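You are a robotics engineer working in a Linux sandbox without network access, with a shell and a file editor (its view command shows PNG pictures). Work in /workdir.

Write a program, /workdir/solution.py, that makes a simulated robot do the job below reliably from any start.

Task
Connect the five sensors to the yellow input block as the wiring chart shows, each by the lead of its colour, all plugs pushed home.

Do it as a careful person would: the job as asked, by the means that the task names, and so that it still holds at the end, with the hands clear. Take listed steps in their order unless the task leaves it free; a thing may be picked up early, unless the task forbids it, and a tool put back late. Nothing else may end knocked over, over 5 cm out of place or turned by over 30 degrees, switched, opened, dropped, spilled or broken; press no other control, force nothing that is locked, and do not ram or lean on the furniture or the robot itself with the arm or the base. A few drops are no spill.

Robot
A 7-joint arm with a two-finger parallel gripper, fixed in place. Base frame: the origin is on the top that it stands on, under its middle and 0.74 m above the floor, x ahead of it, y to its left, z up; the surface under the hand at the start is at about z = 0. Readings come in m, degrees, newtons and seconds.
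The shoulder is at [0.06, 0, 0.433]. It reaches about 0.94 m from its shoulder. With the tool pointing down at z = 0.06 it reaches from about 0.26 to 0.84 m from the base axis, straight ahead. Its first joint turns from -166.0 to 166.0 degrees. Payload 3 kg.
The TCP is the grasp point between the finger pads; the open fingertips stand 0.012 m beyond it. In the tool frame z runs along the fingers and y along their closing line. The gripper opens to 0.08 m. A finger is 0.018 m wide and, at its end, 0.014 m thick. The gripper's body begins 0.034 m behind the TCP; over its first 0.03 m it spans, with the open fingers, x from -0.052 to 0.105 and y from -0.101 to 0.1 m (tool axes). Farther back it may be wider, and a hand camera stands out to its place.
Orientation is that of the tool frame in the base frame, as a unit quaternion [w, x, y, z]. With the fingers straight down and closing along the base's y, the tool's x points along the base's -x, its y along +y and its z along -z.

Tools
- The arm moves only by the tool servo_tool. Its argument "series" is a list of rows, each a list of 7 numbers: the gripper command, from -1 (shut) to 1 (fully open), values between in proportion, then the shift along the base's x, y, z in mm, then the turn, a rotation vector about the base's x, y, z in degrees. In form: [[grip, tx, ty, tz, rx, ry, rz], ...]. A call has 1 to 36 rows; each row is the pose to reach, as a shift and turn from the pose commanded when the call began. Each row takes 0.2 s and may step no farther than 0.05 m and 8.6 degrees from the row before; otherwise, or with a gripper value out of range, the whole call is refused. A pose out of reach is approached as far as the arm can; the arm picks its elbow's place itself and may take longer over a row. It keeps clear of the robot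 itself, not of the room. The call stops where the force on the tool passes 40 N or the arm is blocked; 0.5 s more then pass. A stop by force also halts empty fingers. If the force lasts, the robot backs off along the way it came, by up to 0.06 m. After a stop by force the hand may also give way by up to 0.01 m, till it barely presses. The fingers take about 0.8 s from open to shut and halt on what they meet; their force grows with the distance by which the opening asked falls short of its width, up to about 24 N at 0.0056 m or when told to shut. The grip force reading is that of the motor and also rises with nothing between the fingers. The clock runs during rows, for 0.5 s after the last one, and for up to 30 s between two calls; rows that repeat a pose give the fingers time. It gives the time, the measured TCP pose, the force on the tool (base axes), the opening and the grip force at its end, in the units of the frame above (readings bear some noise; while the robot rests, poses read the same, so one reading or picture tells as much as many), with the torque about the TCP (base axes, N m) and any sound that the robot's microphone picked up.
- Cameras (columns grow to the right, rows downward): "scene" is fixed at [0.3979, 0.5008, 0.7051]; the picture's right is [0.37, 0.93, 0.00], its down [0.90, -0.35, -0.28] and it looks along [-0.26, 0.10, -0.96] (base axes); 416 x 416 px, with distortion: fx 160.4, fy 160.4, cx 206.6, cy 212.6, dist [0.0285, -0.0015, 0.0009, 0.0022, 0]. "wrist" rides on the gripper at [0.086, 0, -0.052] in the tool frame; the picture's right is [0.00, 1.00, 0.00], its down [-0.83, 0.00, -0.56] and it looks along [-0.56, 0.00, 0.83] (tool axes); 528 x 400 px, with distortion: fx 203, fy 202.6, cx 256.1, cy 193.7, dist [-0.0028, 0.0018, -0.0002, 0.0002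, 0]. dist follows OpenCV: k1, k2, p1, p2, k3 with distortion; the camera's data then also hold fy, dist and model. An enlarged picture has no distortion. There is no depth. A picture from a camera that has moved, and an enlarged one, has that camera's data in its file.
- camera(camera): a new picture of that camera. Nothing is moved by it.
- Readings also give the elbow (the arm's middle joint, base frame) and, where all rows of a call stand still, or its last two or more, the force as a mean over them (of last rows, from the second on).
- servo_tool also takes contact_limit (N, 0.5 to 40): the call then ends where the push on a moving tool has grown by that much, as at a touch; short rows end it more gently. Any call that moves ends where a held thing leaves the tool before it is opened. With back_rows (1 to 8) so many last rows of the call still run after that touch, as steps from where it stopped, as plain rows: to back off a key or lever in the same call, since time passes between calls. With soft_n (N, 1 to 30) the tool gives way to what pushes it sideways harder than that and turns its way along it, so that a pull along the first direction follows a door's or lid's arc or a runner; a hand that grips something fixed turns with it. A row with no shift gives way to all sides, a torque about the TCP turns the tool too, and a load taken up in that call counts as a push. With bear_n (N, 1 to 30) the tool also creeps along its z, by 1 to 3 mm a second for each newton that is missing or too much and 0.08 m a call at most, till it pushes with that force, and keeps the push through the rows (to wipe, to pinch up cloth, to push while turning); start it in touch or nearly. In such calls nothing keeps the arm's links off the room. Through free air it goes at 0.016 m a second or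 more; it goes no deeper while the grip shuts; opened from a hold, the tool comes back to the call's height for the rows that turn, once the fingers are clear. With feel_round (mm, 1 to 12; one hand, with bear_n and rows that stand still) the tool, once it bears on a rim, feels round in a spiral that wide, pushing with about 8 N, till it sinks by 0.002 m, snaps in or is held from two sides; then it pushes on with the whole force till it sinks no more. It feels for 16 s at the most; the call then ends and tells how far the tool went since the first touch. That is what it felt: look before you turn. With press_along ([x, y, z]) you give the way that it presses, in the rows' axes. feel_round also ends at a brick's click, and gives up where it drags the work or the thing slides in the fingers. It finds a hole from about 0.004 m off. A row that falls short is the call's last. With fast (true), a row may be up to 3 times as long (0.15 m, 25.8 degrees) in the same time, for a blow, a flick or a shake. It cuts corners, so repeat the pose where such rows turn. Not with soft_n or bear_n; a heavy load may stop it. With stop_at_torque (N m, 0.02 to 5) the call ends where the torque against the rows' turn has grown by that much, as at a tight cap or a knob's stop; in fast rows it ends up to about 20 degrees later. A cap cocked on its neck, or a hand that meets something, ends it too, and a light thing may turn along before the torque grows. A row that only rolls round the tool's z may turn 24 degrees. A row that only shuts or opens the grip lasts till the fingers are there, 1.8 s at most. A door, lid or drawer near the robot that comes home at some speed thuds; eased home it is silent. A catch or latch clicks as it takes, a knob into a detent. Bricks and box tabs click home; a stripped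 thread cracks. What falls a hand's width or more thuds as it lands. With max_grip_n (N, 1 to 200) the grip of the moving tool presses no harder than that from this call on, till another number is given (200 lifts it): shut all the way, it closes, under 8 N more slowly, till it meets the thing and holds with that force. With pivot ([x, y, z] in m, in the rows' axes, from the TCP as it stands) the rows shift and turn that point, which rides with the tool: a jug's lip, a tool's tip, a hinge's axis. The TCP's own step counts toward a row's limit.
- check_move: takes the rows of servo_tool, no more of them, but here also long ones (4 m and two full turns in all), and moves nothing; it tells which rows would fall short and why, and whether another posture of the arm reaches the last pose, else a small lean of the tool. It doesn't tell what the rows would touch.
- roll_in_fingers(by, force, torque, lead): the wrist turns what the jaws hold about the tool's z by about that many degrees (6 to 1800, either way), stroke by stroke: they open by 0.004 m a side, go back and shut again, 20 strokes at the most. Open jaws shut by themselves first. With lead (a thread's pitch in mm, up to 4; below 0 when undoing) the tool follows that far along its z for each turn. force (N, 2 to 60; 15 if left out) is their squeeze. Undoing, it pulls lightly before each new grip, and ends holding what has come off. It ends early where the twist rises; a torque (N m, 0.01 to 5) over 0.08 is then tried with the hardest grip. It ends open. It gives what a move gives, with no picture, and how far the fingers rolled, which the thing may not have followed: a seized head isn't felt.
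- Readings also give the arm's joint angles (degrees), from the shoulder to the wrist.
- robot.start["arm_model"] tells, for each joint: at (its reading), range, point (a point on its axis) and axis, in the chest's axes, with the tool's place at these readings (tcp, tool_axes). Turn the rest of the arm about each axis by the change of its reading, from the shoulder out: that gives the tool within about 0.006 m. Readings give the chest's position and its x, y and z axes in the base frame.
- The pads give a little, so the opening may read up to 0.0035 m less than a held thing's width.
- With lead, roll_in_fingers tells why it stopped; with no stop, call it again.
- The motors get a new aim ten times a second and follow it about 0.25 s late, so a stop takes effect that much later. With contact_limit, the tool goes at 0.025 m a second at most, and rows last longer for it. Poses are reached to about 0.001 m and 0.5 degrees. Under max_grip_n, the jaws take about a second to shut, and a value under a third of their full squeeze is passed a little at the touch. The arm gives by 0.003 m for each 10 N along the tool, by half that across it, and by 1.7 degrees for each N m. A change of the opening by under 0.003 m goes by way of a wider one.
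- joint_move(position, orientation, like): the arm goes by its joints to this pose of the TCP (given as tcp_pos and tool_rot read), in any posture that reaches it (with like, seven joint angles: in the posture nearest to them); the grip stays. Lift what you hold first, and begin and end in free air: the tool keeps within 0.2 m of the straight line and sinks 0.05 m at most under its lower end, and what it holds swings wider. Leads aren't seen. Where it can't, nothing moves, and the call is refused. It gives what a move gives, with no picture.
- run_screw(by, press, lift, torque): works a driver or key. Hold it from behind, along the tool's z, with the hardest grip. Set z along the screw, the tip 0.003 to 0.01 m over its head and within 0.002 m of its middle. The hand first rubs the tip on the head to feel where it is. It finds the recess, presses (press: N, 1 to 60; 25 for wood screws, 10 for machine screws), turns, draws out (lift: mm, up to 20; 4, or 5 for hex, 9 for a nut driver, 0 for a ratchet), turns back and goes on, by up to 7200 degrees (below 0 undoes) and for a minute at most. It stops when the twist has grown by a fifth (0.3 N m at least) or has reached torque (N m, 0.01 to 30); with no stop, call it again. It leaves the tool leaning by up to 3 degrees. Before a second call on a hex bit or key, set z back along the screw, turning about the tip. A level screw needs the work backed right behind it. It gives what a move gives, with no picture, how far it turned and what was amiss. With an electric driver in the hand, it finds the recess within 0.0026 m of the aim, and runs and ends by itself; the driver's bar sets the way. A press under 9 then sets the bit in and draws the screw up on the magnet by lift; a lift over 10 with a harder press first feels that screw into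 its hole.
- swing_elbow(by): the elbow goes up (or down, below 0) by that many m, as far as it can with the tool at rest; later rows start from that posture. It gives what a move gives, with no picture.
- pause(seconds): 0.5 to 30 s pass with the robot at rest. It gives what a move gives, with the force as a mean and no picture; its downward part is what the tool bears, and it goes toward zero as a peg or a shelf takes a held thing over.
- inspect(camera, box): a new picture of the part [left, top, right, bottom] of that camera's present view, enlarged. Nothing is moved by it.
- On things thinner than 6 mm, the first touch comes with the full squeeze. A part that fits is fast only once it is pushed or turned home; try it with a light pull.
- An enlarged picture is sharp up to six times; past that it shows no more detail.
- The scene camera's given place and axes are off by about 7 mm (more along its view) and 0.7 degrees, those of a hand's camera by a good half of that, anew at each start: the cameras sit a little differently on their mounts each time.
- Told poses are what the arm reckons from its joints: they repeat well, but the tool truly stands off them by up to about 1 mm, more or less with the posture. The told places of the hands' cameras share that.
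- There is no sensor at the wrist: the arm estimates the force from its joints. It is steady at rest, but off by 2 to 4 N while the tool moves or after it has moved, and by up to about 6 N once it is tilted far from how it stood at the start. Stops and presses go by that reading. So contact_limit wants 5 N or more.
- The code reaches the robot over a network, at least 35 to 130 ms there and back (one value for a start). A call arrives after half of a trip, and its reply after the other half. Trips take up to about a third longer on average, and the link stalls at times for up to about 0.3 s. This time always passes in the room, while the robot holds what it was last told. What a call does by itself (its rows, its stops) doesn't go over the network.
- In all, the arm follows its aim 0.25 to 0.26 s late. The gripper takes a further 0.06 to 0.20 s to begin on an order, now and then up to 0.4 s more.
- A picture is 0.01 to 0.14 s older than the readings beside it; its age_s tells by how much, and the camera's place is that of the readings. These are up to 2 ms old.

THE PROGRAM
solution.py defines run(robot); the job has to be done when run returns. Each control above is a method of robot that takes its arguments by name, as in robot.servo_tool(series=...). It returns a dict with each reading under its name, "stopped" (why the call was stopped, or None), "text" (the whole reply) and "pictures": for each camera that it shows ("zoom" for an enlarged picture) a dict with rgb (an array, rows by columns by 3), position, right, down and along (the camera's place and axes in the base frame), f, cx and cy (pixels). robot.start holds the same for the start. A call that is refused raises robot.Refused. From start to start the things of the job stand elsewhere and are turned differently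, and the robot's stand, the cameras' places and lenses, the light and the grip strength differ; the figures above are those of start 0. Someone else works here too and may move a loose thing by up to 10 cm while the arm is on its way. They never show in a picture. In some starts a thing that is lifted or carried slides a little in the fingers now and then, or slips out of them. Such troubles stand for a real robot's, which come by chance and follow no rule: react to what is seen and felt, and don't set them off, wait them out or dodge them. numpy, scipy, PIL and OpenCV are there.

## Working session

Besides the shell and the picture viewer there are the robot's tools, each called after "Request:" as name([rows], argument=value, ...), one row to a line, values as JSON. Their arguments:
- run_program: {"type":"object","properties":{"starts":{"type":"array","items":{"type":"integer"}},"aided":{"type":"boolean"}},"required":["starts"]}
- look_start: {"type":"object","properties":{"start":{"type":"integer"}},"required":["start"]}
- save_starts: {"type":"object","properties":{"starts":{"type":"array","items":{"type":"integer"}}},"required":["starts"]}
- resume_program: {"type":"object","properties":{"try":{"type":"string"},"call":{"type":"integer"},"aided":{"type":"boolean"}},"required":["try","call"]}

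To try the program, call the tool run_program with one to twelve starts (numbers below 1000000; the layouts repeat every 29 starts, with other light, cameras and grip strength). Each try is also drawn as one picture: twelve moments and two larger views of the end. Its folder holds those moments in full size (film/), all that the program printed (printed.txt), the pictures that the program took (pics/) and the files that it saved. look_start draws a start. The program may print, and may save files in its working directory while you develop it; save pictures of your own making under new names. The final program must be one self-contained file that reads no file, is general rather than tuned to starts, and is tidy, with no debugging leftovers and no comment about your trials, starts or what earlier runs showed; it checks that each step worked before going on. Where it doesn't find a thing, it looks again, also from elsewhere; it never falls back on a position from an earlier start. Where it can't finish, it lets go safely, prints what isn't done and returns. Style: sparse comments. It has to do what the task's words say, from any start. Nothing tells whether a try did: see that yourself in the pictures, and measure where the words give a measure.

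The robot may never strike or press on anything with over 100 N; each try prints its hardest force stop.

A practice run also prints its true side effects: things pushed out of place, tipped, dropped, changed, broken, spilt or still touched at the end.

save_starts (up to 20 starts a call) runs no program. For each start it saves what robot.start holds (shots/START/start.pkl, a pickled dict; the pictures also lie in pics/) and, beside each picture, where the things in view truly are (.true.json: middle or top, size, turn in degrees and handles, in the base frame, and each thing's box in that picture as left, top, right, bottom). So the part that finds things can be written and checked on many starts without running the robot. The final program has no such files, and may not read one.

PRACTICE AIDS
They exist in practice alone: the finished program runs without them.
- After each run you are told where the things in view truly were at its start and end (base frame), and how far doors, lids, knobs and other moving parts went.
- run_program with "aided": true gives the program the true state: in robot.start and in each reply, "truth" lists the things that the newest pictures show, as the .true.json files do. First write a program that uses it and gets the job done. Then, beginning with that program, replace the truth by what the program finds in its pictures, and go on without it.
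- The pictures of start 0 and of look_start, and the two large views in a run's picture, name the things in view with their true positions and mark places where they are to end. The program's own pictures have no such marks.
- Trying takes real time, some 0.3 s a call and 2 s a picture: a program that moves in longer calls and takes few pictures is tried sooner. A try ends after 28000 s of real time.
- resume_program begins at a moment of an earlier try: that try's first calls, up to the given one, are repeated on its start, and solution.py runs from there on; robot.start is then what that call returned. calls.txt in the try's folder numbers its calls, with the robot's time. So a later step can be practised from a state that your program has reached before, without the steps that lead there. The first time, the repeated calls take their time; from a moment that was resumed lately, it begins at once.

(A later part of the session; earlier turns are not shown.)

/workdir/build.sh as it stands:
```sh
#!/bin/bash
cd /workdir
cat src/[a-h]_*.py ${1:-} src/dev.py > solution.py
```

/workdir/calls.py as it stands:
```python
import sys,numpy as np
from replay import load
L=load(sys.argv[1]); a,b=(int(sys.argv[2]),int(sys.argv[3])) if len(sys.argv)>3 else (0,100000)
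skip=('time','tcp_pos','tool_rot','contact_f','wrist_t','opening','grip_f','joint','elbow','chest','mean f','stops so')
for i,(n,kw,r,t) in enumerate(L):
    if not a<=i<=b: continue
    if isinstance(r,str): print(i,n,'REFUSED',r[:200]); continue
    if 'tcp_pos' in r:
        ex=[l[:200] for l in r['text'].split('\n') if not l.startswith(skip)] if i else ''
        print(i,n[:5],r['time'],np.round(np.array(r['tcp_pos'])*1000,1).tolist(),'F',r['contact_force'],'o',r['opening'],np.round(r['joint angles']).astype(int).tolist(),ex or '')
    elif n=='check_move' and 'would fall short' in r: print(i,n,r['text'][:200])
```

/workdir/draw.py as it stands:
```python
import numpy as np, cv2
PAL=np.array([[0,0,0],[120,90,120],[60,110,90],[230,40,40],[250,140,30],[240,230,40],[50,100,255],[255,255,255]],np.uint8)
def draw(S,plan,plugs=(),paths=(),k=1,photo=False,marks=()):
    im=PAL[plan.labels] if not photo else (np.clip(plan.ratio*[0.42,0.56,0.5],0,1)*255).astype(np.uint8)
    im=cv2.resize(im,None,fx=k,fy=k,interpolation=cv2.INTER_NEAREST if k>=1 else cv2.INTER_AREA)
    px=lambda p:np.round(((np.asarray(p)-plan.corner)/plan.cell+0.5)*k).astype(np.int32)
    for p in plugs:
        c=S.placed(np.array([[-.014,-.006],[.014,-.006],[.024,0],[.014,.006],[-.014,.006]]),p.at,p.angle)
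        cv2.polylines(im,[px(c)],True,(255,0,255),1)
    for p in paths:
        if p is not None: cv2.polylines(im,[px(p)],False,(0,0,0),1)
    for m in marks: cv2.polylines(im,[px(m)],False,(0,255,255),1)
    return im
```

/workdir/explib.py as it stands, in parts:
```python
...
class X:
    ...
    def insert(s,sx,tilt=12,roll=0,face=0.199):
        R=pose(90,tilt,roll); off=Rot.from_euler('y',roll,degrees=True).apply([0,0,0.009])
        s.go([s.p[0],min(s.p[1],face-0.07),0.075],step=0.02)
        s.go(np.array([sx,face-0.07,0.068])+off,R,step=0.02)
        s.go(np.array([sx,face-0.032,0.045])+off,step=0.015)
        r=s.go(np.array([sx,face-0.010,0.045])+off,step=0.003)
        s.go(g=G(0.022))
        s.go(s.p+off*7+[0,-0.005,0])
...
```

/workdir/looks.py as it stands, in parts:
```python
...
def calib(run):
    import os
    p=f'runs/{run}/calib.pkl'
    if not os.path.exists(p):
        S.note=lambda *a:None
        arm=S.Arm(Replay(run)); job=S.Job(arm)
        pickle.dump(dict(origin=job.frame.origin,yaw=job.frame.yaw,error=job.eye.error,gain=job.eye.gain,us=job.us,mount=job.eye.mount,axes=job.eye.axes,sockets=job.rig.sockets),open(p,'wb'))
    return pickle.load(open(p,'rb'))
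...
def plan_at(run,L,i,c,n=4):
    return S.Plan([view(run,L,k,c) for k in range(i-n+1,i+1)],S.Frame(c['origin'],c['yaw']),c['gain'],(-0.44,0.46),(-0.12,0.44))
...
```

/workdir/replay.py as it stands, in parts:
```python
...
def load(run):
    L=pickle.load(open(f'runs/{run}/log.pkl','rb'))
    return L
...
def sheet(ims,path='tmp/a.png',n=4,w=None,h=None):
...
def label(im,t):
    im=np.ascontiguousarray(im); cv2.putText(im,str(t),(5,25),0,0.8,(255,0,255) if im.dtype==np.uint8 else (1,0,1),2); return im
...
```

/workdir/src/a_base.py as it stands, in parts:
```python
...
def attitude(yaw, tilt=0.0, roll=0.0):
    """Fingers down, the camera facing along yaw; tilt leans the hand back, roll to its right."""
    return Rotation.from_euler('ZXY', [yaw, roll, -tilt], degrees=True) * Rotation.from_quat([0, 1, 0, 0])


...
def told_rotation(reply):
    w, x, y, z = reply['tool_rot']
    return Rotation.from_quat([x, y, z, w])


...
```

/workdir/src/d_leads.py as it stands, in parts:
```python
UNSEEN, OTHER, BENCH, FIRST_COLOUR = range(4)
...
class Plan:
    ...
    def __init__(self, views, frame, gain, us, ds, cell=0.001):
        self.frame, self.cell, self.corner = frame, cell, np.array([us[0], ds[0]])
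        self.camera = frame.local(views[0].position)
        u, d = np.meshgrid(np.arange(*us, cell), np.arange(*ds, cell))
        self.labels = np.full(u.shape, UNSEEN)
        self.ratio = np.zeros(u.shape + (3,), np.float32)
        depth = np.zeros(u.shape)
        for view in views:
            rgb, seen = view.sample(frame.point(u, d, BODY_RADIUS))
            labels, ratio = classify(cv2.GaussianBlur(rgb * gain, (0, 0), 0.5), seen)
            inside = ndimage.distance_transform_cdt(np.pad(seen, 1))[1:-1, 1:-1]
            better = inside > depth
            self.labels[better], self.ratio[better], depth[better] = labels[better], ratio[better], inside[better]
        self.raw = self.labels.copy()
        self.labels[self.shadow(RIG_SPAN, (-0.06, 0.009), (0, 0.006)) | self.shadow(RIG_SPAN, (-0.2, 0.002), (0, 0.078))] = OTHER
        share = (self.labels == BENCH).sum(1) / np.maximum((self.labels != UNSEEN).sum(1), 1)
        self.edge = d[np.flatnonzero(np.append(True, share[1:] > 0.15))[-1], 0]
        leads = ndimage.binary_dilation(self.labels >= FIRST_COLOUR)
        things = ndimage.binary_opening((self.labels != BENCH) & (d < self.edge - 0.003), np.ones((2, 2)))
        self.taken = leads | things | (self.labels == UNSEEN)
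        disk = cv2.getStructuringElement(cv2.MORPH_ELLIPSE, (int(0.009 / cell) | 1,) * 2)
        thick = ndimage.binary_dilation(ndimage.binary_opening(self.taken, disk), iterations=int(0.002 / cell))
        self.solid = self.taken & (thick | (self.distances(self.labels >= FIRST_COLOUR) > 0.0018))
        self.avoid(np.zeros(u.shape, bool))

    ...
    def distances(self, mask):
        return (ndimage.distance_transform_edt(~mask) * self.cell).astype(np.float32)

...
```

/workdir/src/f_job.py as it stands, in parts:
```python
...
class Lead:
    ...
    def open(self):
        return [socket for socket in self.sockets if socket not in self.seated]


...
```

View /workdir/tmp/a.png

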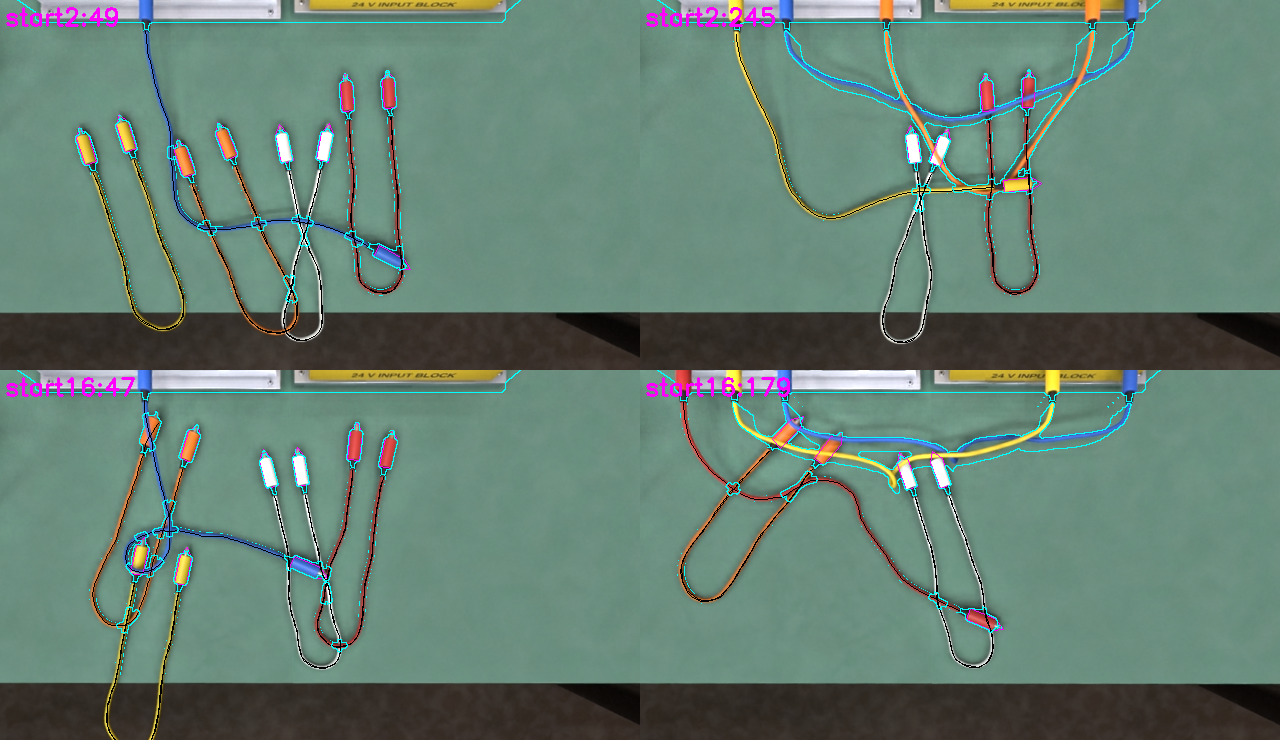

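```bash
cd /workdir && python3 - <<'EOF'
s=open('src/d_leads.py').read()
old='''        self.solid = self.taken & (thick | (self.distances(self.labels >= FIRST_COLOUR) > 0.0018))
'''
new='''        plain = self.taken & (self.distances(self.labels >= FIRST_COLOUR) > 0.0015)
        self.solid = self.taken & thick | ndimage.binary_opening(plain, np.ones((int(round(0.003 / cell)),) * 2))
'''
assert old in s
open('src/d_leads.py','w').write(s.replace(old,new))
EOF
./build.sh; python3 tmp/dry2.py 017_start2 49 245 | sed 's/np.float64//g' | cut -c1-200; python3 tmp/dry2.py | sed 's/np.float64//g' | paste - - - | cut -c1-150
```

```text
    look [('r', [], [(56, 86, 4), (98, 83, 5)]), ('o', [], [(-64, 134, 22), (-106, 151, 19)]), ('y', [], [(-204, 139, 18), (-164, 126, 18)]), ('b', [2], [(98, 247, -118)]), ('w', [], [(34, 136, -11), 
    choices [((22.3), 'b', True), ((15.4), 'b', False), ((-6.5), 'y', True), ((-6.9), 'y', True), ((-9.4), 'r', True), ((-9.6), 'r', True)]
    CONNECT blue [ 98. 247.] gap 0.0043 side -1 9 None
    t 3.3
    look [('r', [], [(57, 86, 4), (98, 83, -2)]), ('y', [1], [(87, 174, -85)]), ('w', [], [(-17, 138, 8), (9, 141, -22)])]
    choices [((13.6), 'y', False), ((-15.2), 'r', False), ((-20.4), 'w', False)]
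    DRAG yellow 22 [-46. 188.] [-210.  206.] 0.15 10.2
    t 2.4
013_start5	    CONNECT blue [202.  63.] gap 0.001 side 1 2 [119. 200.]	    3.5
013_start21	    CONNECT blue [163. 102.] gap 0.002 side 1 2 [139. 175.]	    3.4
014_start2	    CONNECT blue [147. 108.] gap 0.002 side 1 2 [114. 200.]	    3.4
014_start9	    CONNECT blue [180.  95.] gap 0.002 side -1 9 [-84. 175.]	    3.4
014_start12	    CONNECT blue [134.  64.] gap 0.001 side 1 2 [169. 155.]	    3.5
014_start16	    CONNECT blue [183.  82.] gap 0.0043 side 1 2 [149. 170.]	    3.4
014_start18	    CONNECT red [44. 69.] gap 0.002 side 1 0 [ 34. 190.]	    3.2
014_start19	    CONNECT blue [155.  74.] gap 0.002 side 1 2 [154. 155.]	    3.3
014_start23	    CONNECT red [106. 114.] gap 0.0043 side -1 6 [-199.  155.]	    3.0
014_start25	    CONNECT red [46. 65.] gap 0.001 side 1 0 [ 34. 200.]	    3.1
```

Request:
run_program(starts=[5,16,2,21,23,18])

```text
start 5: the program ran to its end; ended at 571 s after 442 calls; force stops 0; side effects: none; picture: runs/018_start5/film.png
truly, at the start (base frame, m): red lead middle [0.562, -0.023, 0.002]; red plug middle [0.53, 0.088, 0.006], turned 7.0 degrees; red plug middle [0.572, 0.093, 0.006], turned 2.0 degrees; yellow lead middle [0.246, -0.081, 0.002]; yellow plug middle [0.271, 0.031, 0.006], turned -23.0 degrees; yellow plug middle [0.31, 0.015, 0.006], turned -23.0 degrees; blue lead middle [0.64, 0.023, 0.002]; blue plug middle [0.664, 0.137, 0.006], turned -24.0 degrees; blue plug middle [0.702, 0.12, 0.006], turned -24.0 degrees; white lead middle [0.448, 0.012, 0.002]; white plug middle [0.443, 0.128, 0.006], turned -8.0 degrees; white plug middle [0.485, 0.122, 0.006], turned -8.0 degrees; orange lead middle [0.393, -0.054, 0.002]; orange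 plug middle [0.354, 0.055, 0.006], turned 9.0 degrees; orange plug middle [0.395, 0.061, 0.006], turned 9.0 degrees; wiring chart middle [0.45, 0.332, 0.145], turned 0.0 degrees
truly, at the end (base frame, m): red lead middle [0.392, 0.11, 0.021]; red plug middle [0.245, 0.186, 0.045], turned 0.0 degrees; red plug middle [0.54, 0.186, 0.045], turned -1.0 degrees; yellow lead middle [0.431, 0.106, 0.024]; yellow plug middle [0.29, 0.186, 0.045], turned 0.0 degrees; yellow plug middle [0.575, 0.186, 0.045], turned -1.0 degrees; blue lead middle [0.49, 0.116, 0.027]; blue plug middle [0.335, 0.186, 0.045], turned 0.0 degrees; blue plug middle [0.645, 0.186, 0.045], turned 0.0 degrees; white lead middle [0.448, 0.079, 0.029]; white plug middle [0.505, 0.186, 0.045], turned 180.0 degrees; white plug middle [0.38, 0.186, 0.045], turned 0.0 degrees; orange lead middle [0.517, 0.084, 0.021]; orange plug middle [0.425, 0.186, 0.044], turned 1.0 degrees; orange plug middle [0.61, 0.186, 0.045], turned 0.0 degrees; wiring chart middle [0.45, 0.332, 0.145], turned 0.0 degrees
open [] setbacks [0.0, 2.5, 2.0, 2.0, 0.5]

start 16: the program ran to its end; ended at 445 s after 350 calls; force stops 0; side effects: none; picture: runs/018_start16/film.png
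truly, at the start (base frame, m): red lead middle [0.429, 0.384, 0.003]; red plug middle [0.349, 0.469, 0.006], turned 36.0 degrees; red plug middle [0.38, 0.488, 0.006], turned 32.0 degrees; yellow lead middle [0.359, 0.154, 0.001]; yellow plug middle [0.278, 0.237, 0.007], turned 33.0 degrees; yellow plug middle [0.316, 0.261, 0.006], turned 33.0 degrees; blue lead middle [0.556, 0.509, 0.002]; blue plug middle [0.445, 0.541, 0.006], turned 64.0 degrees; blue plug middle [0.464, 0.579, 0.006], turned 64.0 degrees; white lead middle [0.414, 0.338, 0.003]; white plug middle [0.308, 0.389, 0.006], turned 60.0 degrees; white plug middle [0.33, 0.413, 0.006], turned 54.0 degrees; orange lead middle [0.265, 0.241, 0.002]; orange plug middle [0.196, 0.334, 0.006], turned 26.0 degrees; orange plug middle [0.234, 0.352, 0.006], turned 26.0 degrees; wiring chart middle [0.155, 0.553, 0.145], turned 45.0 degrees
truly, at the end (base frame, m): red lead middle [0.271, 0.354, 0.024]; red plug middle [0.113, 0.305, 0.045], turned 45.0 degrees; red plug middle [0.321, 0.513, 0.045], turned 45.0 degrees; yellow lead middle [0.301, 0.382, 0.022]; yellow plug middle [0.145, 0.336, 0.045], turned 45.0 degrees; yellow plug middle [0.346, 0.538, 0.045], turned 45.0 degrees; blue lead middle [0.334, 0.43, 0.024]; blue plug middle [0.176, 0.368, 0.045], turned 45.0 degrees; blue plug middle [0.396, 0.587, 0.045], turned 45.0 degrees; white lead middle [0.326, 0.366, 0.024]; white plug middle [0.297, 0.488, 0.045], turned -135.0 degrees; white plug middle [0.208, 0.4, 0.045], turned -135.0 degrees; orange lead middle [0.377, 0.423, 0.025]; orange plug middle [0.24, 0.432, 0.045], turned 45.0 degrees; orange plug middle [0.371, 0.563, 0.045], turned 45.0 degrees; wiring chart middle [0.155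, 0.553, 0.145], turned 45.0 degrees
open [] setbacks [0.5, 0.5, 0.0, 0.0, 1.0]

start 2: the program ran to its end; ended at 477 s after 368 calls; force stops 0; side effects: none; picture: runs/018_start2/film.png
truly, at the start (base frame, m): red lead middle [0.46, 0.39, 0.002]; red plug middle [0.36, 0.448, 0.006], turned 50.0 degrees; red plug middle [0.387, 0.48, 0.006], turned 50.0 degrees; yellow lead middle [0.323, 0.193, 0.002]; blue lead middle [0.541, 0.443, 0.002]; blue plug middle [0.438, 0.496, 0.006], turned 52.0 degrees; blue plug middle [0.464, 0.529, 0.006], turned 52.0 degrees; white lead middle [0.443, 0.304, 0.006]; white plug middle [0.351, 0.368, 0.006], turned -123.0 degrees; white plug middle [0.379, 0.397, 0.006], turned -146.0 degrees; orange lead middle [0.403, 0.265, 0.003]; orange plug middle [0.308, 0.33, 0.006], turned 66.0 degrees
truly, at the end (base frame, m): red lead middle [0.272, 0.354, 0.027]; red plug middle [0.113, 0.304, 0.045], turned 45.0 degrees; red plug middle [0.321, 0.513, 0.045], turned 45.0 degrees; yellow lead middle [0.3, 0.381, 0.023]; yellow plug middle [0.145, 0.336, 0.045], turned 45.0 degrees; yellow plug middle [0.346, 0.538, 0.045], turned 44.0 degrees; blue lead middle [0.335, 0.429, 0.025]; blue plug middle [0.177, 0.368, 0.045], turned 46.0 degrees; blue plug middle [0.395, 0.587, 0.045], turned 44.0 degrees; white lead middle [0.33, 0.369, 0.026]; white plug middle [0.297, 0.488, 0.045], turned -135.0 degrees; white plug middle [0.208, 0.4, 0.045], turned -135.0 degrees; orange lead middle [0.376, 0.424, 0.021]; orange plug middle [0.24, 0.432, 0.045], turned 45.0 degrees; orange plug middle [0.371, 0.563, 0.045], turned 45.0 degrees; wiring chart middle [0.155, 0.553, 0.145], turned 45.0 degrees
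open [] setbacks [0.5, 0.0, 0.0, 0.0, 2.0]

start 21: the program ran to its end; ended at 523 s after 400 calls; force stops 0; side effects: none; picture: runs/018_start21/film.png
truly, at the start (base frame, m): red lead middle [0.431, 0.36, 0.002]; red plug middle [0.345, 0.438, 0.006], turned 37.0 degrees; red plug middle [0.378, 0.463, 0.006], turned 37.0 degrees; yellow lead middle [0.287, 0.195, 0.002]; yellow plug middle [0.187, 0.256, 0.006], turned 53.0 degrees; yellow plug middle [0.209, 0.276, 0.006], turned 55.0 degrees; blue lead middle [0.514, 0.421, 0.002]; blue plug middle [0.444, 0.513, 0.006], turned 27.0 degrees; blue plug middle [0.482, 0.532, 0.006], turned 27.0 degrees; white lead middle [0.374, 0.32, 0.002]; white plug middle [0.277, 0.384, 0.006], turned 46.0 degrees; white plug middle [0.306, 0.414, 0.006], turned 46.0 degrees; orange lead middle [0.299, 0.234, 0.006]; orange plug middle [0.239, 0.322, 0.007], turned -133.0 degrees; orange plug middle [0.249, 0.338, 0.006], turned -159.0 degrees; wiring chart middle [0.155, 0.553, 0.145], turned 45.0 degrees
truly, at the end (base frame, m): red lead middle [0.271, 0.354, 0.022]; red plug middle [0.113, 0.304, 0.045], turned 46.0 degrees; red plug middle [0.321, 0.513, 0.045], turned 44.0 degrees; yellow lead middle [0.3, 0.38, 0.024]; yellow plug middle [0.145, 0.336, 0.045], turned 45.0 degrees; yellow plug middle [0.346, 0.538, 0.045], turned 45.0 degrees; blue lead middle [0.334, 0.429, 0.025]; blue plug middle [0.176, 0.368, 0.045], turned 45.0 degrees; blue plug middle [0.396, 0.587, 0.045], turned 45.0 degrees; white lead middle [0.333, 0.373, 0.03]; white plug middle [0.297, 0.488, 0.045], turned -135.0 degrees; white plug middle [0.208, 0.4, 0.045], turned 45.0 degrees; orange lead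 middle [0.373, 0.423, 0.027]; orange plug middle [0.371, 0.563, 0.045], turned -135.0 degrees; orange plug middle [0.24, 0.432, 0.045], turned -135.0 degrees; wiring chart middle [0.155, 0.553, 0.145], turned 45.0 degrees
open [] setbacks [0.5, 2.5, 0.5, 0.0, 0.5]

start 23: the program ran to its end; ended at 463 s after 350 calls; force stops 0; side effects: none; picture: runs/018_start23/film.png
truly, at the start (base frame, m): red lead middle [0.607, -0.027, 0.002]; red plug middle [0.577, 0.085, 0.006], turned 4.0 degrees; red plug middle [0.619, 0.088, 0.006], turned 4.0 degrees; yellow lead middle [0.224, 0.039, 0.002]; blue lead middle [0.789, 0.116, 0.002]; blue plug middle [0.755, 0.226, 0.006], turned 7.0 degrees; blue plug middle [0.797, 0.231, 0.006], turned 7.0 degrees; white lead middle [0.479, -0.03, 0.002]; white plug middle [0.495, 0.085, 0.006], turned -19.0 degrees; white plug middle [0.535, 0.071, 0.006], turned -19.0 degrees; orange lead middle [0.419, 0.016, 0.002]; orange plug middle [0.415, 0.132, 0.006], turned -9.0 degrees; orange plug middle [0.456, 0.125, 0.006], turned -9.0 degrees; wiring chart middle [0.5, 0.332, 0.145], turned 0.0 degrees
truly, at the end (base frame, m): red lead middle [0.443, 0.11, 0.022]; red plug middle [0.295, 0.186, 0.045], turned 0.0 degrees; red plug middle [0.59, 0.186, 0.045], turned -1.0 degrees; yellow lead middle [0.483, 0.104, 0.028]; yellow plug middle [0.34, 0.186, 0.044], turned 0.0 degrees; yellow plug middle [0.625, 0.186, 0.045], turned 0.0 degrees; blue lead middle [0.54, 0.116, 0.027]; blue plug middle [0.385, 0.186, 0.045], turned 1.0 degrees; blue plug middle [0.695, 0.186, 0.045], turned 0.0 degrees; white lead middle [0.493, 0.078, 0.019]; white plug middle [0.43, 0.186, 0.045], turned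 -1.0 degrees; white plug middle [0.555, 0.186, 0.045], turned 0.0 degrees; orange lead middle [0.565, 0.084, 0.023]; orange plug middle [0.475, 0.186, 0.045], turned 0.0 degrees; orange plug middle [0.66, 0.186, 0.045], turned 0.0 degrees; wiring chart middle [0.5, 0.332, 0.145], turned 0.0 degrees
open [] setbacks [0.0, 1.0, 0.5, 0.5, 0.0]

start 18: the program ran to its end; ended at 589 s after 490 calls; force stops 0; side effects: none; picture: runs/018_start18/film.png
truly, at the start (base frame, m): red lead middle [0.566, 0.015, 0.002]; red plug middle [0.559, 0.13, 0.006], turned -7.0 degrees; red plug middle [0.601, 0.125, 0.006], turned -7.0 degrees; yellow lead middle [0.372, -0.025, 0.003]; yellow plug middle [0.31, 0.077, 0.006], turned 22.0 degrees; yellow plug middle [0.346, 0.082, 0.006], turned 26.0 degrees; blue lead middle [0.71, -0.001, 0.002]; blue plug middle [0.652, 0.099, 0.006], turned 20.0 degrees; blue plug middle [0.692, 0.113, 0.006], turned 20.0 degrees; white lead middle [0.45, 0.007, 0.005]; white plug middle [0.476, 0.125, 0.006], turned -21.0 degrees; white plug middle [0.505, 0.101, 0.006], turned -14.0 degrees; orange lead middle [0.389, 0.025, 0.006]; orange plug middle [0.387, 0.132, 0.007], turned -173.0 degrees; orange plug middle [0.421, 0.136, 0.006], turned 159.0 degrees
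truly, at the end (base frame, m): red lead middle [0.442, 0.11, 0.022]; red plug middle [0.295, 0.186, 0.045], turned 0.0 degrees; red plug middle [0.59, 0.186, 0.045], turned 0.0 degrees; yellow lead middle [0.483, 0.104, 0.03]; yellow plug middle [0.34, 0.186, 0.045], turned 0.0 degrees; yellow plug middle [0.625, 0.186, 0.045], turned 0.0 degrees; blue lead middle [0.54, 0.116, 0.028]; blue plug middle [0.386, 0.186, 0.045], turned 1.0 degrees; blue plug middle [0.695, 0.186, 0.045], turned 0.0 degrees; white lead middle [0.492, 0.078, 0.02]; white plug middle [0.43, 0.186, 0.045], turned 0.0 degrees; white plug middle [0.555, 0.186, 0.045], turned 0.0 degrees; orange lead middle [0.567, 0.084, 0.025]; orange plug middle [0.66, 0.186, 0.045], turned -180.0 degrees; orange plug middle [0.475, 0.186, 0.045], turned -180.0 degrees; wiring chart middle [0.507, 0.334, 0.145], turned 1.0 degrees
open [] setbacks [0.0, 0.5, 8.0, 0.0, 0.5]
```

```bash
cd /workdir && cat > nt.sh <<'EOF'
#!/bin/bash
# compact notes: ./nt.sh RUN [width]
sed -E 's/np\.float(64|32)//g; s/([0-9]\.[0-9]{1,4})[0-9]+/\1/g; s/[(),'"'"']//g; s/ +/ /g; s/\. / /g; s/\.\]/]/g; s/ tilt 0$//; s/ \[\] \[/ [/g' runs/$1/notes.txt | grep -v -E "^[0-9]+ (down|closed|miss|eased|close|merit|choices|carry|pushed \[ ?-?0|bore \[snap|unwind)|^stop" | cut -c1-${2:-150}
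EOF
./nt.sh 018_start18 130
```

```text
24 look [r [87 74 -7 45 69 -7] o [-93 64 -22 -127 67 7] y [-168 118 26 -205 122 23] b [178 86 20 139 101 19] w [-37 75 -21 -9 99 -
25 pick red [45 69] -7 turn 0 gap 0.00
32 inhand -0.2 1.0 1.9
32 hang [ 84 140] spot [ 34 190] socket 0 side 1
53 look [r [0] [25 207 -86] o [-93 64 -22 -127 67 7] y [-204 122 22 -168 117 26] b [178 86 19 139 101 19] w [-9 98 -14 -37 75 -21]
54 pick red [ 25 207] -86 turn 0 gap 0.00
61 inhand -0.4 1.0 2.1
76 look [o [-93 64 -21 -128 67 7] y [-205 122 23 -168 117 26] b [178 86 20 139 101 20] w [-38 75 -20]]
77 pick blue [139 101] 20 turn 0 gap 0.004
84 inhand 2.6 3.5 1.8
84 hang [187 140] spot [124 190] socket 2 side 1
94 felt [snap] [-0.6 0.7 3.1] [ 2.1 -3.5 -0.2] 0.010
105 look [o [-93 64 -21 -127 67 10] y [-205 122 23 -168 117 26] b [2] [141 193 -92] w [-37 75 -21]]
106 pick blue [141 193] -92 turn 0 gap 0.00
113 inhand -1.6 2.0 2.1
128 look [o [-128 68 8 -93 64 -21] y [-168 117 26 -205 122 23] w [-38 76 -21]]
129 pick yellow [-205 122] 23 turn 0 gap 0.00 tilt 15
136 inhand -0.0 1.0 2.3
136 hang [-157 140] spot [ 79 190] socket 1 side 1
139 travel short None [ -28 10 31 143 -163 -33 61]
140 failed None 0.010
151 look [o [-128 68 8 -93 64 -21] y [-168 113 23 -204 121 16] w [-38 75 -21]]
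152 pick yellow [-204 121] 16 turn 0 gap 0.00
159 inhand 0.2 1.0 2.2
159 hang [-158 140] spot [ 79 190] socket 1 side 1
161 travel short None [-28 7 30 171 -52 4 -52]
162 failed None 0.010
172 look [o [-128 68 8 -93 64 -21] y [-205 121 11 -168 114 19] w [-38 75 -21]]
173 pick yellow [-205 121] 11 turn 0 gap 0.004
180 inhand -0.0 0.5 2.2
180 hang [-160 140] spot [ 79 190] socket 1 side 1
182 travel short None [-31 8 32 170 -55 5 -44]
183 failed None 0.010
193 look [o [-127 68 9 -93 64 -20] y [-167 113 17 -205 121 7] w [-38 76 -21]]
194 pick yellow [-205 121] 7 turn 0 gap 0.00
201 inhand 0.2 0.5 2.0
201 hang [-161 140] spot [ 79 190] socket 1 side 1
203 travel short None [-33 8 34 170 -56 6 -39]
204 failed None 0.010
214 look [o [-129 68 9 -94 64 -21] y [-168 113 15 -207 119 5] w [-38 75 -21]]
215 pick yellow [-207 119] 5 turn 0 gap 0.004
222 inhand -0.4 1.0 2.1
222 hang [-162 140] spot [ 79 190] socket 1 side 1
224 travel short None [-24 3 33 174 -26 3 -60]
225 failed None 0.010
235 look [o [-128 68 8 -93 64 -21] y [-206 118 4 -167 113 15] w [-38 75 -21]]
236 pick yellow [-206 118] 4 turn 0 gap 0.004
243 inhand -0.2 0.5 2.1
243 hang [-162 140] spot [ 79 190] socket 1 side 1
245 travel short None [-24 6 28 171 -46 4 -44]
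246 failed None 0.010
256 look [o [-128 68 8 -93 65 -22] y [-206 116 3 -167 113 14] w [-38 75 -21]]
257 pick yellow [-206 116] 3 turn 0 gap 0.004
264 inhand -0.2 0.5 2.0
264 hang [-161 140] spot [ 79 190] socket 1 side 1
266 travel short None [-26 8 29 171 -52 5 -37]
267 failed None 0.010
277 look [o [-127 68 8 -93 65 -21] y [-167 112 13 -207 114 3] w [-38 75 -21]]
278 drag white index 36 [-110 262] 27 to [-87 410] lift 0.0 merit 11.7
293 look [o [-128 68 8 -94 66 -22] y [-167 112 13 -207 114 3] w [-26 244 0 -71 211 -3]]
294 pick white [-71 211] -3 turn 0 gap 0.00
301 inhand 1.4 3.5 2.4
301 hang [-26 233] spot [169 190] socket 3 side 1
321 look [o [-128 68 8] y [-207 114 3 -167 112 13] w [3] [130 226 -89]]
322 pick white [130 226] -89 turn 0 gap 0.00
329 inhand -0.6 4.0 2.3
345 look [o [-128 68 8] y [-168 112 13 -208 114 2]]
346 pick yellow [-208 114] 2 turn 0 gap 0.004
353 inhand -0.2 1.0 1.9
353 hang [-163 140] spot [104 185] socket 1 side 1
355 travel short None [-11 4 21 174 -28 3 -55]
356 failed None 0.010
366 look [o [-127 68 7] y [-167 111 12 -207 113 2]]
367 drag orange index 40 [-127 248] -57 to [-52 378] lift 0.0 merit 9.1
382 look [o [-81 188 -2 -95 213 26] y [-196 141 26 -157 136 28]]
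383 pick orange [-81 188] -2 turn -20 gap 0.004
390 inhand 1.4 -2.5 1.9
390 hang [-84 233] spot [214 190] socket 4 side 1
410 look [o [4] [225 210 -97] y [-150 132 37 -194 142 33]]
411 pick orange [225 210] -97 turn 0 gap 0.00
418 inhand -2.0 2.0 2.5
433 look [y [-150 132 37 -195 142 34]]
434 pick yellow [-150 132] 37 turn 0 gap 0.00 tilt 15
441 inhand 0.2 1.0 2.3
441 hang [-181 163] spot [-149 190] socket 7 side -1
462 look [y [7] [-130 210 92]]
463 pick yellow [-130 210] 92 turn 0 gap 0.004
470 inhand 0.2 1.0 2.1
485 look []
487 gaps [ 0 0.2 -0.2 0.3 0.4]
489 gaps [-0.2 0 -0.2 -0.1 -0.4]
```

```bash
cd /workdir && for r in 5 16 2 21 23; do echo == $r; ./nt.sh 018_start$r 110 | grep -v -E " look | inhand| hang"; done
```

```text
== 5
25 pick blue [201 62] -25 turn 10 gap 0.00 tilt 15
27 no room from close
34 pick yellow [-193 169] -23 turn 0 gap 0.00
44 travel short None [-22 4 19 174 -33 3 -37]
45 failed None 0.010
56 pick red [ 66 112] 7 turn 0 gap 0.004
86 pick red [ 74 178] -91 turn 0 gap 0.00
109 pick blue [201 62] -25 turn 10 gap 0.00 tilt 15
111 no room from close
118 pick blue [201 62] -25 turn 20 gap 0.00
146 pick blue [142 184] -89 turn 0 gap 0.00
169 pick yellow [-195 163] -22 turn 0 gap 0.00
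179 travel short None [-21 4 20 174 -33 3 -37]
180 failed None 0.010
191 pick yellow [-200 152] -13 turn 0 gap 0.00
221 pick yellow [ 37 220] -85 turn 0 gap 0.004
244 drag orange index 2 [-105 179] 9 to [-121 205] lift 0.0 merit 16.1
261 drag orange index 30 [-34 309] 10 to [-48 352] lift 0.0 merit 5.2
277 drag orange index 20 [-51 303] -164 to [-99 339] lift 0.0 merit -0.7
295 pick orange [-119 200] 6 turn 0 gap 0.00
304 travel short None [-64 2 58 174 -18 6 -83]
305 failed None 0.010
317 pick orange [-120 225] -12 turn 0 gap 0.00
347 pick orange [217 207] -94 turn 0 gap 0.00
370 drag white index 36 [-36 269] 55 to [-47 418] lift 0.0 merit 14.1
386 pick white [ 6 235] -3 turn 0 gap 0.00
415 pick white [131 228] -92 turn 0 gap 0.00
439 gaps [0.1 0 0.2 0.1 1.1]
441 gaps [0.3 0.1 0 0.1 0.1]
== 16
25 pick blue [183 82] 17 turn 0 gap 0.004
53 pick blue [151 181] -87 turn 0 gap 0.00
76 pick yellow [-108 190] -11 turn 0 gap 0.00
104 pick yellow [-107 218] 89 turn 0 gap 0.004
127 drag red index 28 [ 72 236] -5 to [ 56 325] lift 0.0 merit 12.5
143 pick red [ 55 148] -10 turn 0 gap 0.004
172 pick red [ 42 211] -95 turn 0 gap 0.00
195 drag white index 40 [133 217] -5 to [208 290] lift 0.0 merit 14.9
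211 drag white index 20 [143 266] 41 to [ 88 289] lift 0.1 merit 13.2
227 pick white [ 13 192] 35 turn 0 gap 0.00
255 pick white [181 205] -95 turn 0 gap 0.00
278 drag orange index 34 [-191 235] 33 to [-228 365] lift 0.0 merit 13.9
295 pick orange [-189 180] -16 turn 0 gap 0.00
323 pick orange [172 223] -90 turn 0 gap 0.00
347 gaps [0.1 0 0.1 0 0.2]
349 gaps [0.3 0.3 0.3 0.4 0.1]
== 2
27 pick blue [147 108] 7 turn 0 gap 0.00
55 pick blue [138 195] -88 turn 0 gap 0.004
78 pick yellow [-205 139] 18 turn 0 gap 0.00
106 pick yellow [ 79 220] -85 turn 0 gap 0.004
129 pick orange [-104 149] 18 turn 0 gap 0.00
157 pick orange [227 189] -87 turn 0 gap 0.00
180 drag red index 30 [113 256] 0 to [125 390] lift 0.0 merit 11.2
196 pick red [120 219] 2 turn 0 gap 0.004
225 pick red [-213 151] 84 turn 0 gap 0.00
249 drag white index 32 [-104 276] -20 to [-177 351] lift 0.0 merit 12.3
265 drag white index 6 [-91 257] -29 to [-16 254] lift 0.0 merit 13.6
281 drag white index 4 [-11 245] -38 to [-84 230] lift 0.0 merit 13.7
297 drag white index 20 [-142 285] -37 to [-199 267] lift 0.1 merit 13.3
313 pick white [-124 169] -47 turn 0 gap 0.00
341 pick white [151 221] -90 turn 0 gap 0.00
365 gaps [ 0 -0.5 0.1 -0.3 -0.4]
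367 gaps [ 0.3 0.7 -0.2 0.2 -0.1]
== 21
25 pick blue [162 102] -19 turn 0 gap 0.00
53 pick blue [145 182] -84 turn 0 gap 0.00
76 drag red index 32 [ 55 271] -27 to [ 43 361] lift 0.0 merit 14.2
92 pick red [ 28 182] -10 turn 0 gap 0.004
121 pick red [ 61 201] -93 turn 0 gap 0.00
145 drag yellow index 12 [-191 184] 4 to [-204 242] lift 0.1 merit 10.9
166 pick yellow [-216 158] -4 turn 20 gap 0.004
182 pushed [snap] [0 2.3 0.1] [ 4.8 -6 0.9] 0.010
194 pick yellow [ 47 214] -83 turn 0 gap 0.00
217 drag orange index 34 [-244 223] 73 to [-323 313] lift 0.0 merit 13.8
221 not grasped 0.01 1.5
231 drag orange index 40 [-241 224] 78 to [-327 308] lift 0.0 merit 13.4
243 travel short None [ -28 4 27 174 -35 2 -175]
249 drag orange index 20 [-277 274] 142 to [-209 306] lift 0.1 merit 12.4
256 drag short None
269 pick orange [-157 159] 2 turn 0 gap 0.00
271 no room from close
278 pick orange [-157 159] 1 turn 20 gap 0.00
306 pick orange [-134 207] 99 turn 0 gap 0.004
329 drag white index 38 [-20 273] -88 to [ 2 421] lift 0.0 merit 14.0
345 pick white [ 16 227] 9 turn 0 gap 0.00
373 pick white [152 219] -91 turn 0 gap 0.00
397 gaps [0.7 0.3 0.2 0.4 0.2]
399 gaps [0.6 1 0.7 0.9 0.7]
== 23
25 pick red [107 114] 5 turn 0 gap 0.004
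53 pick red [-178 159] 70 turn 0 gap 0.00
76 drag blue index 40 [273 167] 69 to [164 329] lift 0.0 merit 8.8
92 pick blue [191 146] -23 turn 0 gap 0.00
120 pick blue [127 216] -93 turn 0 gap 0.00
143 pick white [ 22 131] -19 turn 0 gap 0.004
159 pushed [snap] [-0.1 3.3 -0.1] [-0.2 -5.7 2.2] 0.010
171 pick white [-144 189] 66 turn 0 gap 0.004
183 felt [snap] [0 1.7 2.8] [-1.9 0.9 -1.1] 0.010
195 drag yellow index 2 [-229 107] -29 to [-183 184] lift 0.0 merit 8.7
212 pick yellow [-156 159] -52 turn 0 gap 0.004
240 pick yellow [-157 206] 90 turn 0 gap 0.004
263 drag orange index 40 [-116 259] 41 to [-158 388] lift 0.0 merit 12.1
279 drag orange index 12 [-148 284] -12 to [-189 266] lift 0.1 merit 14.6
295 pick orange [-166 184] -20 turn 0 gap 0.00
311 pushed [snap] [-0.2 3.5 0.3] [-3.8 -6.5 3 ] 0.010
323 pick orange [182 221] -90 turn 0 gap 0.00
347 gaps [0.5 1.2 0.6 0.7 0.5]
349 gaps [0.7 0.6 0.5 0.5 0.4]
```

```bash
cd /workdir && python3 calls.py 018_start18 134 142 | cut -c1-330; python3 calls.py 018_start18 159 163 | cut -c1-330;  python3 calls.py 018_start5 301 306 | cut -c1-330; python3 calls.py 018_start21 239 258 | cut -c1-260
```

```text
134 servo 173.3 [311.4, 73.0, 15.9] F [-0.9, -1.4, -0.4] o 0.0105 [5, 47, -11, 157, -53, -27, -66] 
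135 servo 174.5 [311.0, 73.0, 40.5] F [0.3, -1.7, -0.4] o 0.0105 [2, 41, -10, 159, -57, -24, -64] 
137 servo 176.7 [331.4, 76.9, 141.1] F [0.3, -0.6, 0.2] o 0.0105 [18, 26, -25, 150, -118, -27, 2] 
138 joint_move REFUSED it found no way there; nothing moved
139 servo 178.7 [340.9, 85.3, 242.5] F [-0.2, -1.2, -0.6] o 0.0105 [-28, 10, 31, 143, -163, -33, 61] ['out of reach, approached as far as the arm can: row 5 (row 5: joint 5, 6 at its end (1 is at the shoulder); short by 0.02 m and 1.0 degrees)']
140 joint_move REFUSED it found no way there; nothing moved
141 servo 181.4 [311.1, 72.9, 27.7] F [0.6, -0.8, 0.4] o 0.0105 [-23, 47, 14, 139, -147, -4, 22] 
142 servo 182.6 [311.3, 72.6, 27.9] F [0.6, -1.0, 0.0] o 0.0294 [-23, 47, 14, 139, -147, -4, 22] 
160 servo 205.5 [329.3, 81.5, 139.7] F [-0.2, -1.2, -1.2] o 0.0107 [-21, 12, 20, 168, -68, 4, -40] 
161 servo 206.3 [330.5, 81.6, 151.7] F [0.3, -1.5, -0.9] o 0.0107 [-28, 7, 30, 171, -52, 4, -52] ["out of reach, approached as far as the arm can: row 1 (row 1: the arm would meet the robot's body; short by 0.012 m and 0.0 degrees)"]
162 joint_move REFUSED it found no way there; nothing moved
163 servo 209.0 [310.0, 75.4, 26.1] F [-0.3, -0.8, -1.6] o 0.0107 [-20, 41, 17, 148, -127, 14, 15] 
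301 servo 383.9 [345.9, -3.4, 38.9] F [0.2, 0.5, -0.9] o 0.0105 [-37, 39, 17, 148, -117, 12, -1] 
303 servo 385.5 [345.9, -3.3, 140.0] F [0.3, 0.1, -0.6] o 0.0105 [-37, 11, 20, 167, -65, 4, -48] 
304 servo 387.2 [350.5, -2.5, 166.0] F [-0.5, -0.9, 0.3] o 0.0105 [-64, 2, 58, 174, -18, 6, -83] ['out of reach, approached as far as the arm can: row 2 (row 2: joint 4 at its end (1 is at the shoulder); short by 0.023 m and 0.0 degrees)']
305 joint_move REFUSED it found no way there; nothing moved
306 servo 388.3 [350.2, -2.2, 165.7] F [0.5, 0.4, -0.6] o 0.0105 [-63, 2, 57, 174, -19, 6, -82] ["stopped in row 2: the arm was blocked (arm near the robot's body); the commanded pose is now the measured one"]
239 servo 306.0 [243.3, 22.8, 48.9] F [-0.3, 1.1, 0.2] o 0.0304 [-21, 35, 11, 157, -152, 13, -73] 
240 servo 307.0 [243.4, 22.7, 48.8] F [-0.3, 0.9, 0.4] o 0.0452 [-21, 35, 11, 157, -152, 13, -73] 
241 servo 308.6 [337.4, 30.4, 152.1] F [-0.8, 0.5, 0.7] o 0.0452 [35, 22, -40, 150, -133, -19, -81] 
242 joint 311.8 [338.4, 29.6, 150.0] F [-1.1, 0.8, 0.4] o 0.0452 [-16, 6, 11, 173, -34, 2, -183] 
243 servo 312.8 [339.1, 49.8, 158.5] F [-0.2, 0.2, 0.9] o 0.0304 [-28, 4, 27, 174, -35, 2, -175] ["out of reach, approached as far as the arm can: row 1 (row 1: the arm would meet the robot's body; short by 0.013 m and 3.0 degrees)"]
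244 joint 316.3 [342.1, 387.1, 306.1] F [0.1, 1.6, 2.1] o 0.0304 [49, 2, 11, 136, -26, 50, -58] 
250 servo 323.8 [281.9, 167.0, 177.5] F [-0.5, 0.8, 0.7] o 0.0164 [12, -5, 30, 174, 32, 15, 32] 
251 servo 326.9 [257.6, 79.4, 75.8] F [-0.1, 0.7, 2.5] o 0.0164 [-77, -42, 136, 165, 121, 33, 25] 
253 servo 328.2 [257.4, 80.2, 25.0] F [-2.1, -0.3, 1.7] o 0.0164 [-81, -54, 144, 159, 130, 39, 22] 
254 servo 329.8 [256.4, 78.8, 13.5] F [-1.4, 1.2, 2.1] o 0.0164 [-82, -56, 145, 158, 132, 40, 21] 
255 servo 330.8 [256.5, 78.8, 13.6] F [-1.3, 1.0, 2.3] o 0.0035 [-82, -56, 145, 158, 132, 40, 21] 
256 servo 334.2 [250.9, 131.0, 153.2] F [-1.0, -0.1, 0.8] o 0.0035 [-42, -22, 105, 174, 90, 21, 57] ['out of reach, approached as far as the arm can: row 12 (row 12: joint 4 at its end (1 is at the shoulder); short by 0.014 m and 0.0 degrees)']
257 servo 339.5 [251.2, 130.5, 35.1] F [-0.5, 1.1, 2.2] o 0.0035 [-65, -55, 139, 159, 125, 40, 39] 
258 servo 340.7 [251.2, 130.5, 35.1] F [-0.3, 0.9, 1.9] o 0.0304 [-65, -55, 139, 159, 125, 40, 39] 
```

```bash
cd /workdir && cat > tmp/fk.py <<'EOF'
import sys; sys.path.insert(0,'.')
import numpy as np, solution as S
from replay import load
from scipy.spatial.transform import Rotation as R
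from scipy.optimize import least_squares
st=load('018_start5')[0][2]; M=st['arm_model']
J=M['joints'] if isinstance(M,dict) else M
chest=np.array(st['chest position'])
def fk(q):
    rot=R.identity(); t=np.zeros(3)
    for j,a in zip(J,q):
        ax=rot.apply(j['axis']); p=rot.apply(j['point'])+t
        r=R.from_rotvec(np.array(ax)/np.linalg.norm(ax)*np.radians(a-j['at']))
        t=r.apply(t-p)+p; rot=r*rot
    return rot.apply(M['tcp'])+t+chest, rot*S.told_rotation(st)
def ik(p,angles,like):
    want=S.attitude(*angles)
    def res(q):
        a,r=fk(q); return np.r_[(a-p)*1000,(r*want.inv()).as_rotvec(degrees=True)*5,q[2]*0.2]
    f=least_squares(res,np.array(like,float)); return f.x,np.abs(f.fun[:6]).max()
if __name__=='__main__':
    print([ (j['range'],np.round(j['point'],3).tolist()) for j in J])
    for tilt in (0,15):
      for z in (0.05,0.1,0.14,0.2,0.26,0.32,0.4,0.47):
        print(tilt,z,[tuple(np.round(ik(np.array([0.06+r,0.0,z]),(90,tilt,0),[0,10,0,140,0,30,-90])[0][[3,4,5]]).astype(int).tolist()) for r in (0.24,0.27,0.30,0.33,0.36,0.40)])
EOF
python3 tmp/fk.py
```

```text
Traceback (most recent call last):
  File "/workdir/tmp/fk.py", line 7, in <module>
    J=M['joints'] if isinstance(M,dict) else M
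      ~^^^^^^^^^^
KeyError: 'joints'
```

```bash
cd /workdir && python3 -c "
from replay import load
M=load('018_start5')[0][2]['arm_model']; print(str(M)[:1200])"
```

```text
{'at': [39.16, -12.57, -1.61, 143.08, -0.57, 49.41, 37.89], 'range': [[-164.0, 164.0], [-99.0, 99.0], [-164.0, 164.0], [6.0, 174.0], [-164.0, 164.0], [-33.0, 179.0], [-209.0, 119.0]], 'point': [[0.06, 0.0, 0.0], [0.06, 0.0, 0.0], [0.0067, -0.0434, 0.3085], [0.0705, 0.0056, 0.3264], [0.3437, 0.2173, 0.1397], [0.3437, 0.2173, 0.1397], [0.4132, 0.2713, 0.0328]], 'axis': [[0.0, 0.0, 1.0], [-0.6315, 0.7754, 0.0], [-0.1688, -0.1375, 0.976], [-0.6099, 0.7924, 0.0061], [0.6, 0.4669, -0.6496], [-0.6151, 0.7885, -0.0014], [0.0019, -0.0004, -1.0]], 'slides': [False, False, False, False, False, False, False], 'tcp': [0.4134, 0.2713, -0.0672], 'tool_axes': [[-1.0, -0.0012, -0.0019], [-0.0012, 1.0, -0.0004], [0.0019, -0.0004, -1.0]]}
```

```bash
cd /workdir && cat > tmp/fk.py <<'EOF'
import sys; sys.path.insert(0,'.')
import numpy as np, solution as S
from replay import load
from scipy.spatial.transform import Rotation as R
from scipy.optimize import least_squares
st=load('018_start5')[0][2]; M=st['arm_model']
chest=np.array(st['chest position'])
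def fk(q,points=False):
    rot=R.identity(); t=np.zeros(3); P=[]
    for at,pt,axis,a in zip(M['at'],M['point'],M['axis'],q):
        ax=rot.apply(axis); p=rot.apply(pt)+t; P.append(p+chest)
        r=R.from_rotvec(np.array(ax)/np.linalg.norm(ax)*np.radians(a-at))
        t=r.apply(t-p)+p; rot=r*rot
    out=rot.apply(M['tcp'])+t+chest, rot*R.from_matrix(np.array(M['tool_axes']).T)
    return (*out,np.array(P)) if points else out
def ik(p,angles,like):
    want=S.attitude(*angles)
    def res(q):
        a,r=fk(q); return np.r_[(a-p)*1000,(r*want.inv()).as_rotvec(degrees=True)*5,q[2]*0.2]
    f=least_squares(res,np.array(like,float)); return f.x,np.abs(f.fun[:6]).max()
if __name__=='__main__':
    print(fk([-37, 11, 20, 167, -65, 4, -48])[0])
    for tilt in (0,15):
      for z in (0.05,0.1,0.14,0.2,0.26,0.32,0.4,0.47):
        print(tilt,z,[tuple(np.round(ik(np.array([0.06+r,0.0,z]),(90,tilt,0),[0,10,0,140,0,30,-90])[0][[3,4,5]]).astype(int).tolist()) for r in (0.24,0.27,0.30,0.33,0.36,0.40)])
EOF
python3 tmp/fk.py
```

```text
[ 0.35165903 -0.00171592  0.14302499]
0 0.05 [(171, 0, -27), (167, 0, -22), (163, 0, -17), (159, 0, -12), (154, 0, -8), (148, 0, -3)]
0 0.1 [(177, 0, -18), (172, 0, -13), (168, 0, -9), (163, 0, -5), (159, 0, -1), (152, 0, 3)]
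0 0.14 [(181, 0, -7), (176, 0, -3), (171, 0, 0), (166, 0, 3), (161, 0, 6), (154, 0, 9)]
0 0.2 [(184, 0, 14), (179, 0, 14), (174, 0, 15), (169, 0, 16), (163, 0, 17), (156, 0, 19)]
0 0.26 [(184, 0, 36), (179, 0, 33), (174, 0, 31), (168, 0, 30), (163, 0, 30), (156, 0, 30)]
0 0.32 [(180, 0, 54), (175, 0, 49), (171, 0, 46), (166, 0, 43), (161, 0, 42), (154, 0, 42)]
0 0.4 [(171, 0, 71), (167, 0, 66), (163, 0, 62), (159, 0, 59), (154, 0, 57), (148, 0, 56)]
0 0.47 [(161, 0, 81), (158, 0, 77), (154, 0, 74), (151, 0, 71), (146, 0, 69), (141, 0, 67)]
15 0.05 [(167, -35, -24), (162, -45, -20), (155, -63, -15), (151, -62, -7), (144, 84, 15), (139, 73, 16)]
15 0.1 [(163, 102, 15), (163, -76, -9), (157, 86, 15), (154, 78, 15), (151, 70, 16), (146, 61, 17)]
15 0.14 [(171, 83, 15), (167, 76, 15), (164, 69, 16), (160, 63, 17), (156, 57, 18), (150, 50, 20)]
15 0.2 [(181, 43, 22), (175, 43, 22), (170, 42, 23), (165, 41, 23), (160, 39, 24), (153, 36, 26)]
15 0.26 [(182, 24, 40), (177, 25, 37), (172, 27, 35), (167, 27, 34), (161, 27, 34), (154, 27, 35)]
15 0.32 [(179, 18, 57), (174, 19, 52), (169, 20, 49), (165, 21, 47), (160, 21, 46), (153, 21, 45)]
15 0.4 [(170, 15, 73), (166, 16, 68), (162, 17, 64), (158, 17, 62), (154, 17, 60), (147, 18, 58)]
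15 0.47 [(160, 15, 83), (157, 15, 79), (154, 15, 76), (150, 16, 73), (146, 16, 71), (140, 16, 69)]
```

```bash
cd /workdir && cat > lk.py <<'EOF'
"""python3 lk.py RUN a b [cols]: all top views between calls a and b, with the action that followed"""
import sys,re
from looks import *
run=sys.argv[1]; a,b=int(sys.argv[2]),int(sys.argv[3]); L=load(run); c=calib(run)
N=open(f'runs/{run}/notes.txt').read().split('\n'); ims=[]
for n,l in enumerate(N):
    w=l.split()
    if len(w)>1 and w[1]=='look' and a<=int(w[0])<=b:
        plan=plan_at(run,L,int(w[0]),c); im=draw(S,plan,photo=True).copy()
        px=lambda p:tuple(np.round((np.array(p)/1000-plan.corner)/plan.cell).astype(int).tolist())
        for m in N[n+1:]:
            v=m.split()
            if len(v)<2 or v[1]=='look': break
            pts=[[float(x) for x in t.split()] for t in re.findall(r'\[([-\d\. ]+)\]',m)]
            if v[1]=='drag' and len(pts)==2: cv2.arrowedLine(im,px(pts[0]),px(pts[1]),(255,0,255),2,tipLength=0.15)
            if v[1]=='pick': cv2.circle(im,px(pts[0]),20,(255,0,255),1)
            if v[1]=='hang': cv2.drawMarker(im,px(pts[1]),(255,0,255))
        im=im[90:540,70:770]
        ims.append(label(cv2.resize(im,None,fx=0.62,fy=0.62,interpolation=cv2.INTER_AREA),w[0]))
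sheet(ims,n=int(sys.argv[4]) if len(sys.argv)>4 else 3)
EOF
sed -i 's/S.note=lambda \*a:None$/S.note=lambda *a:None/' looks.py; python3 lk.py 018_start21 140 330
```

```text
(no output)
```

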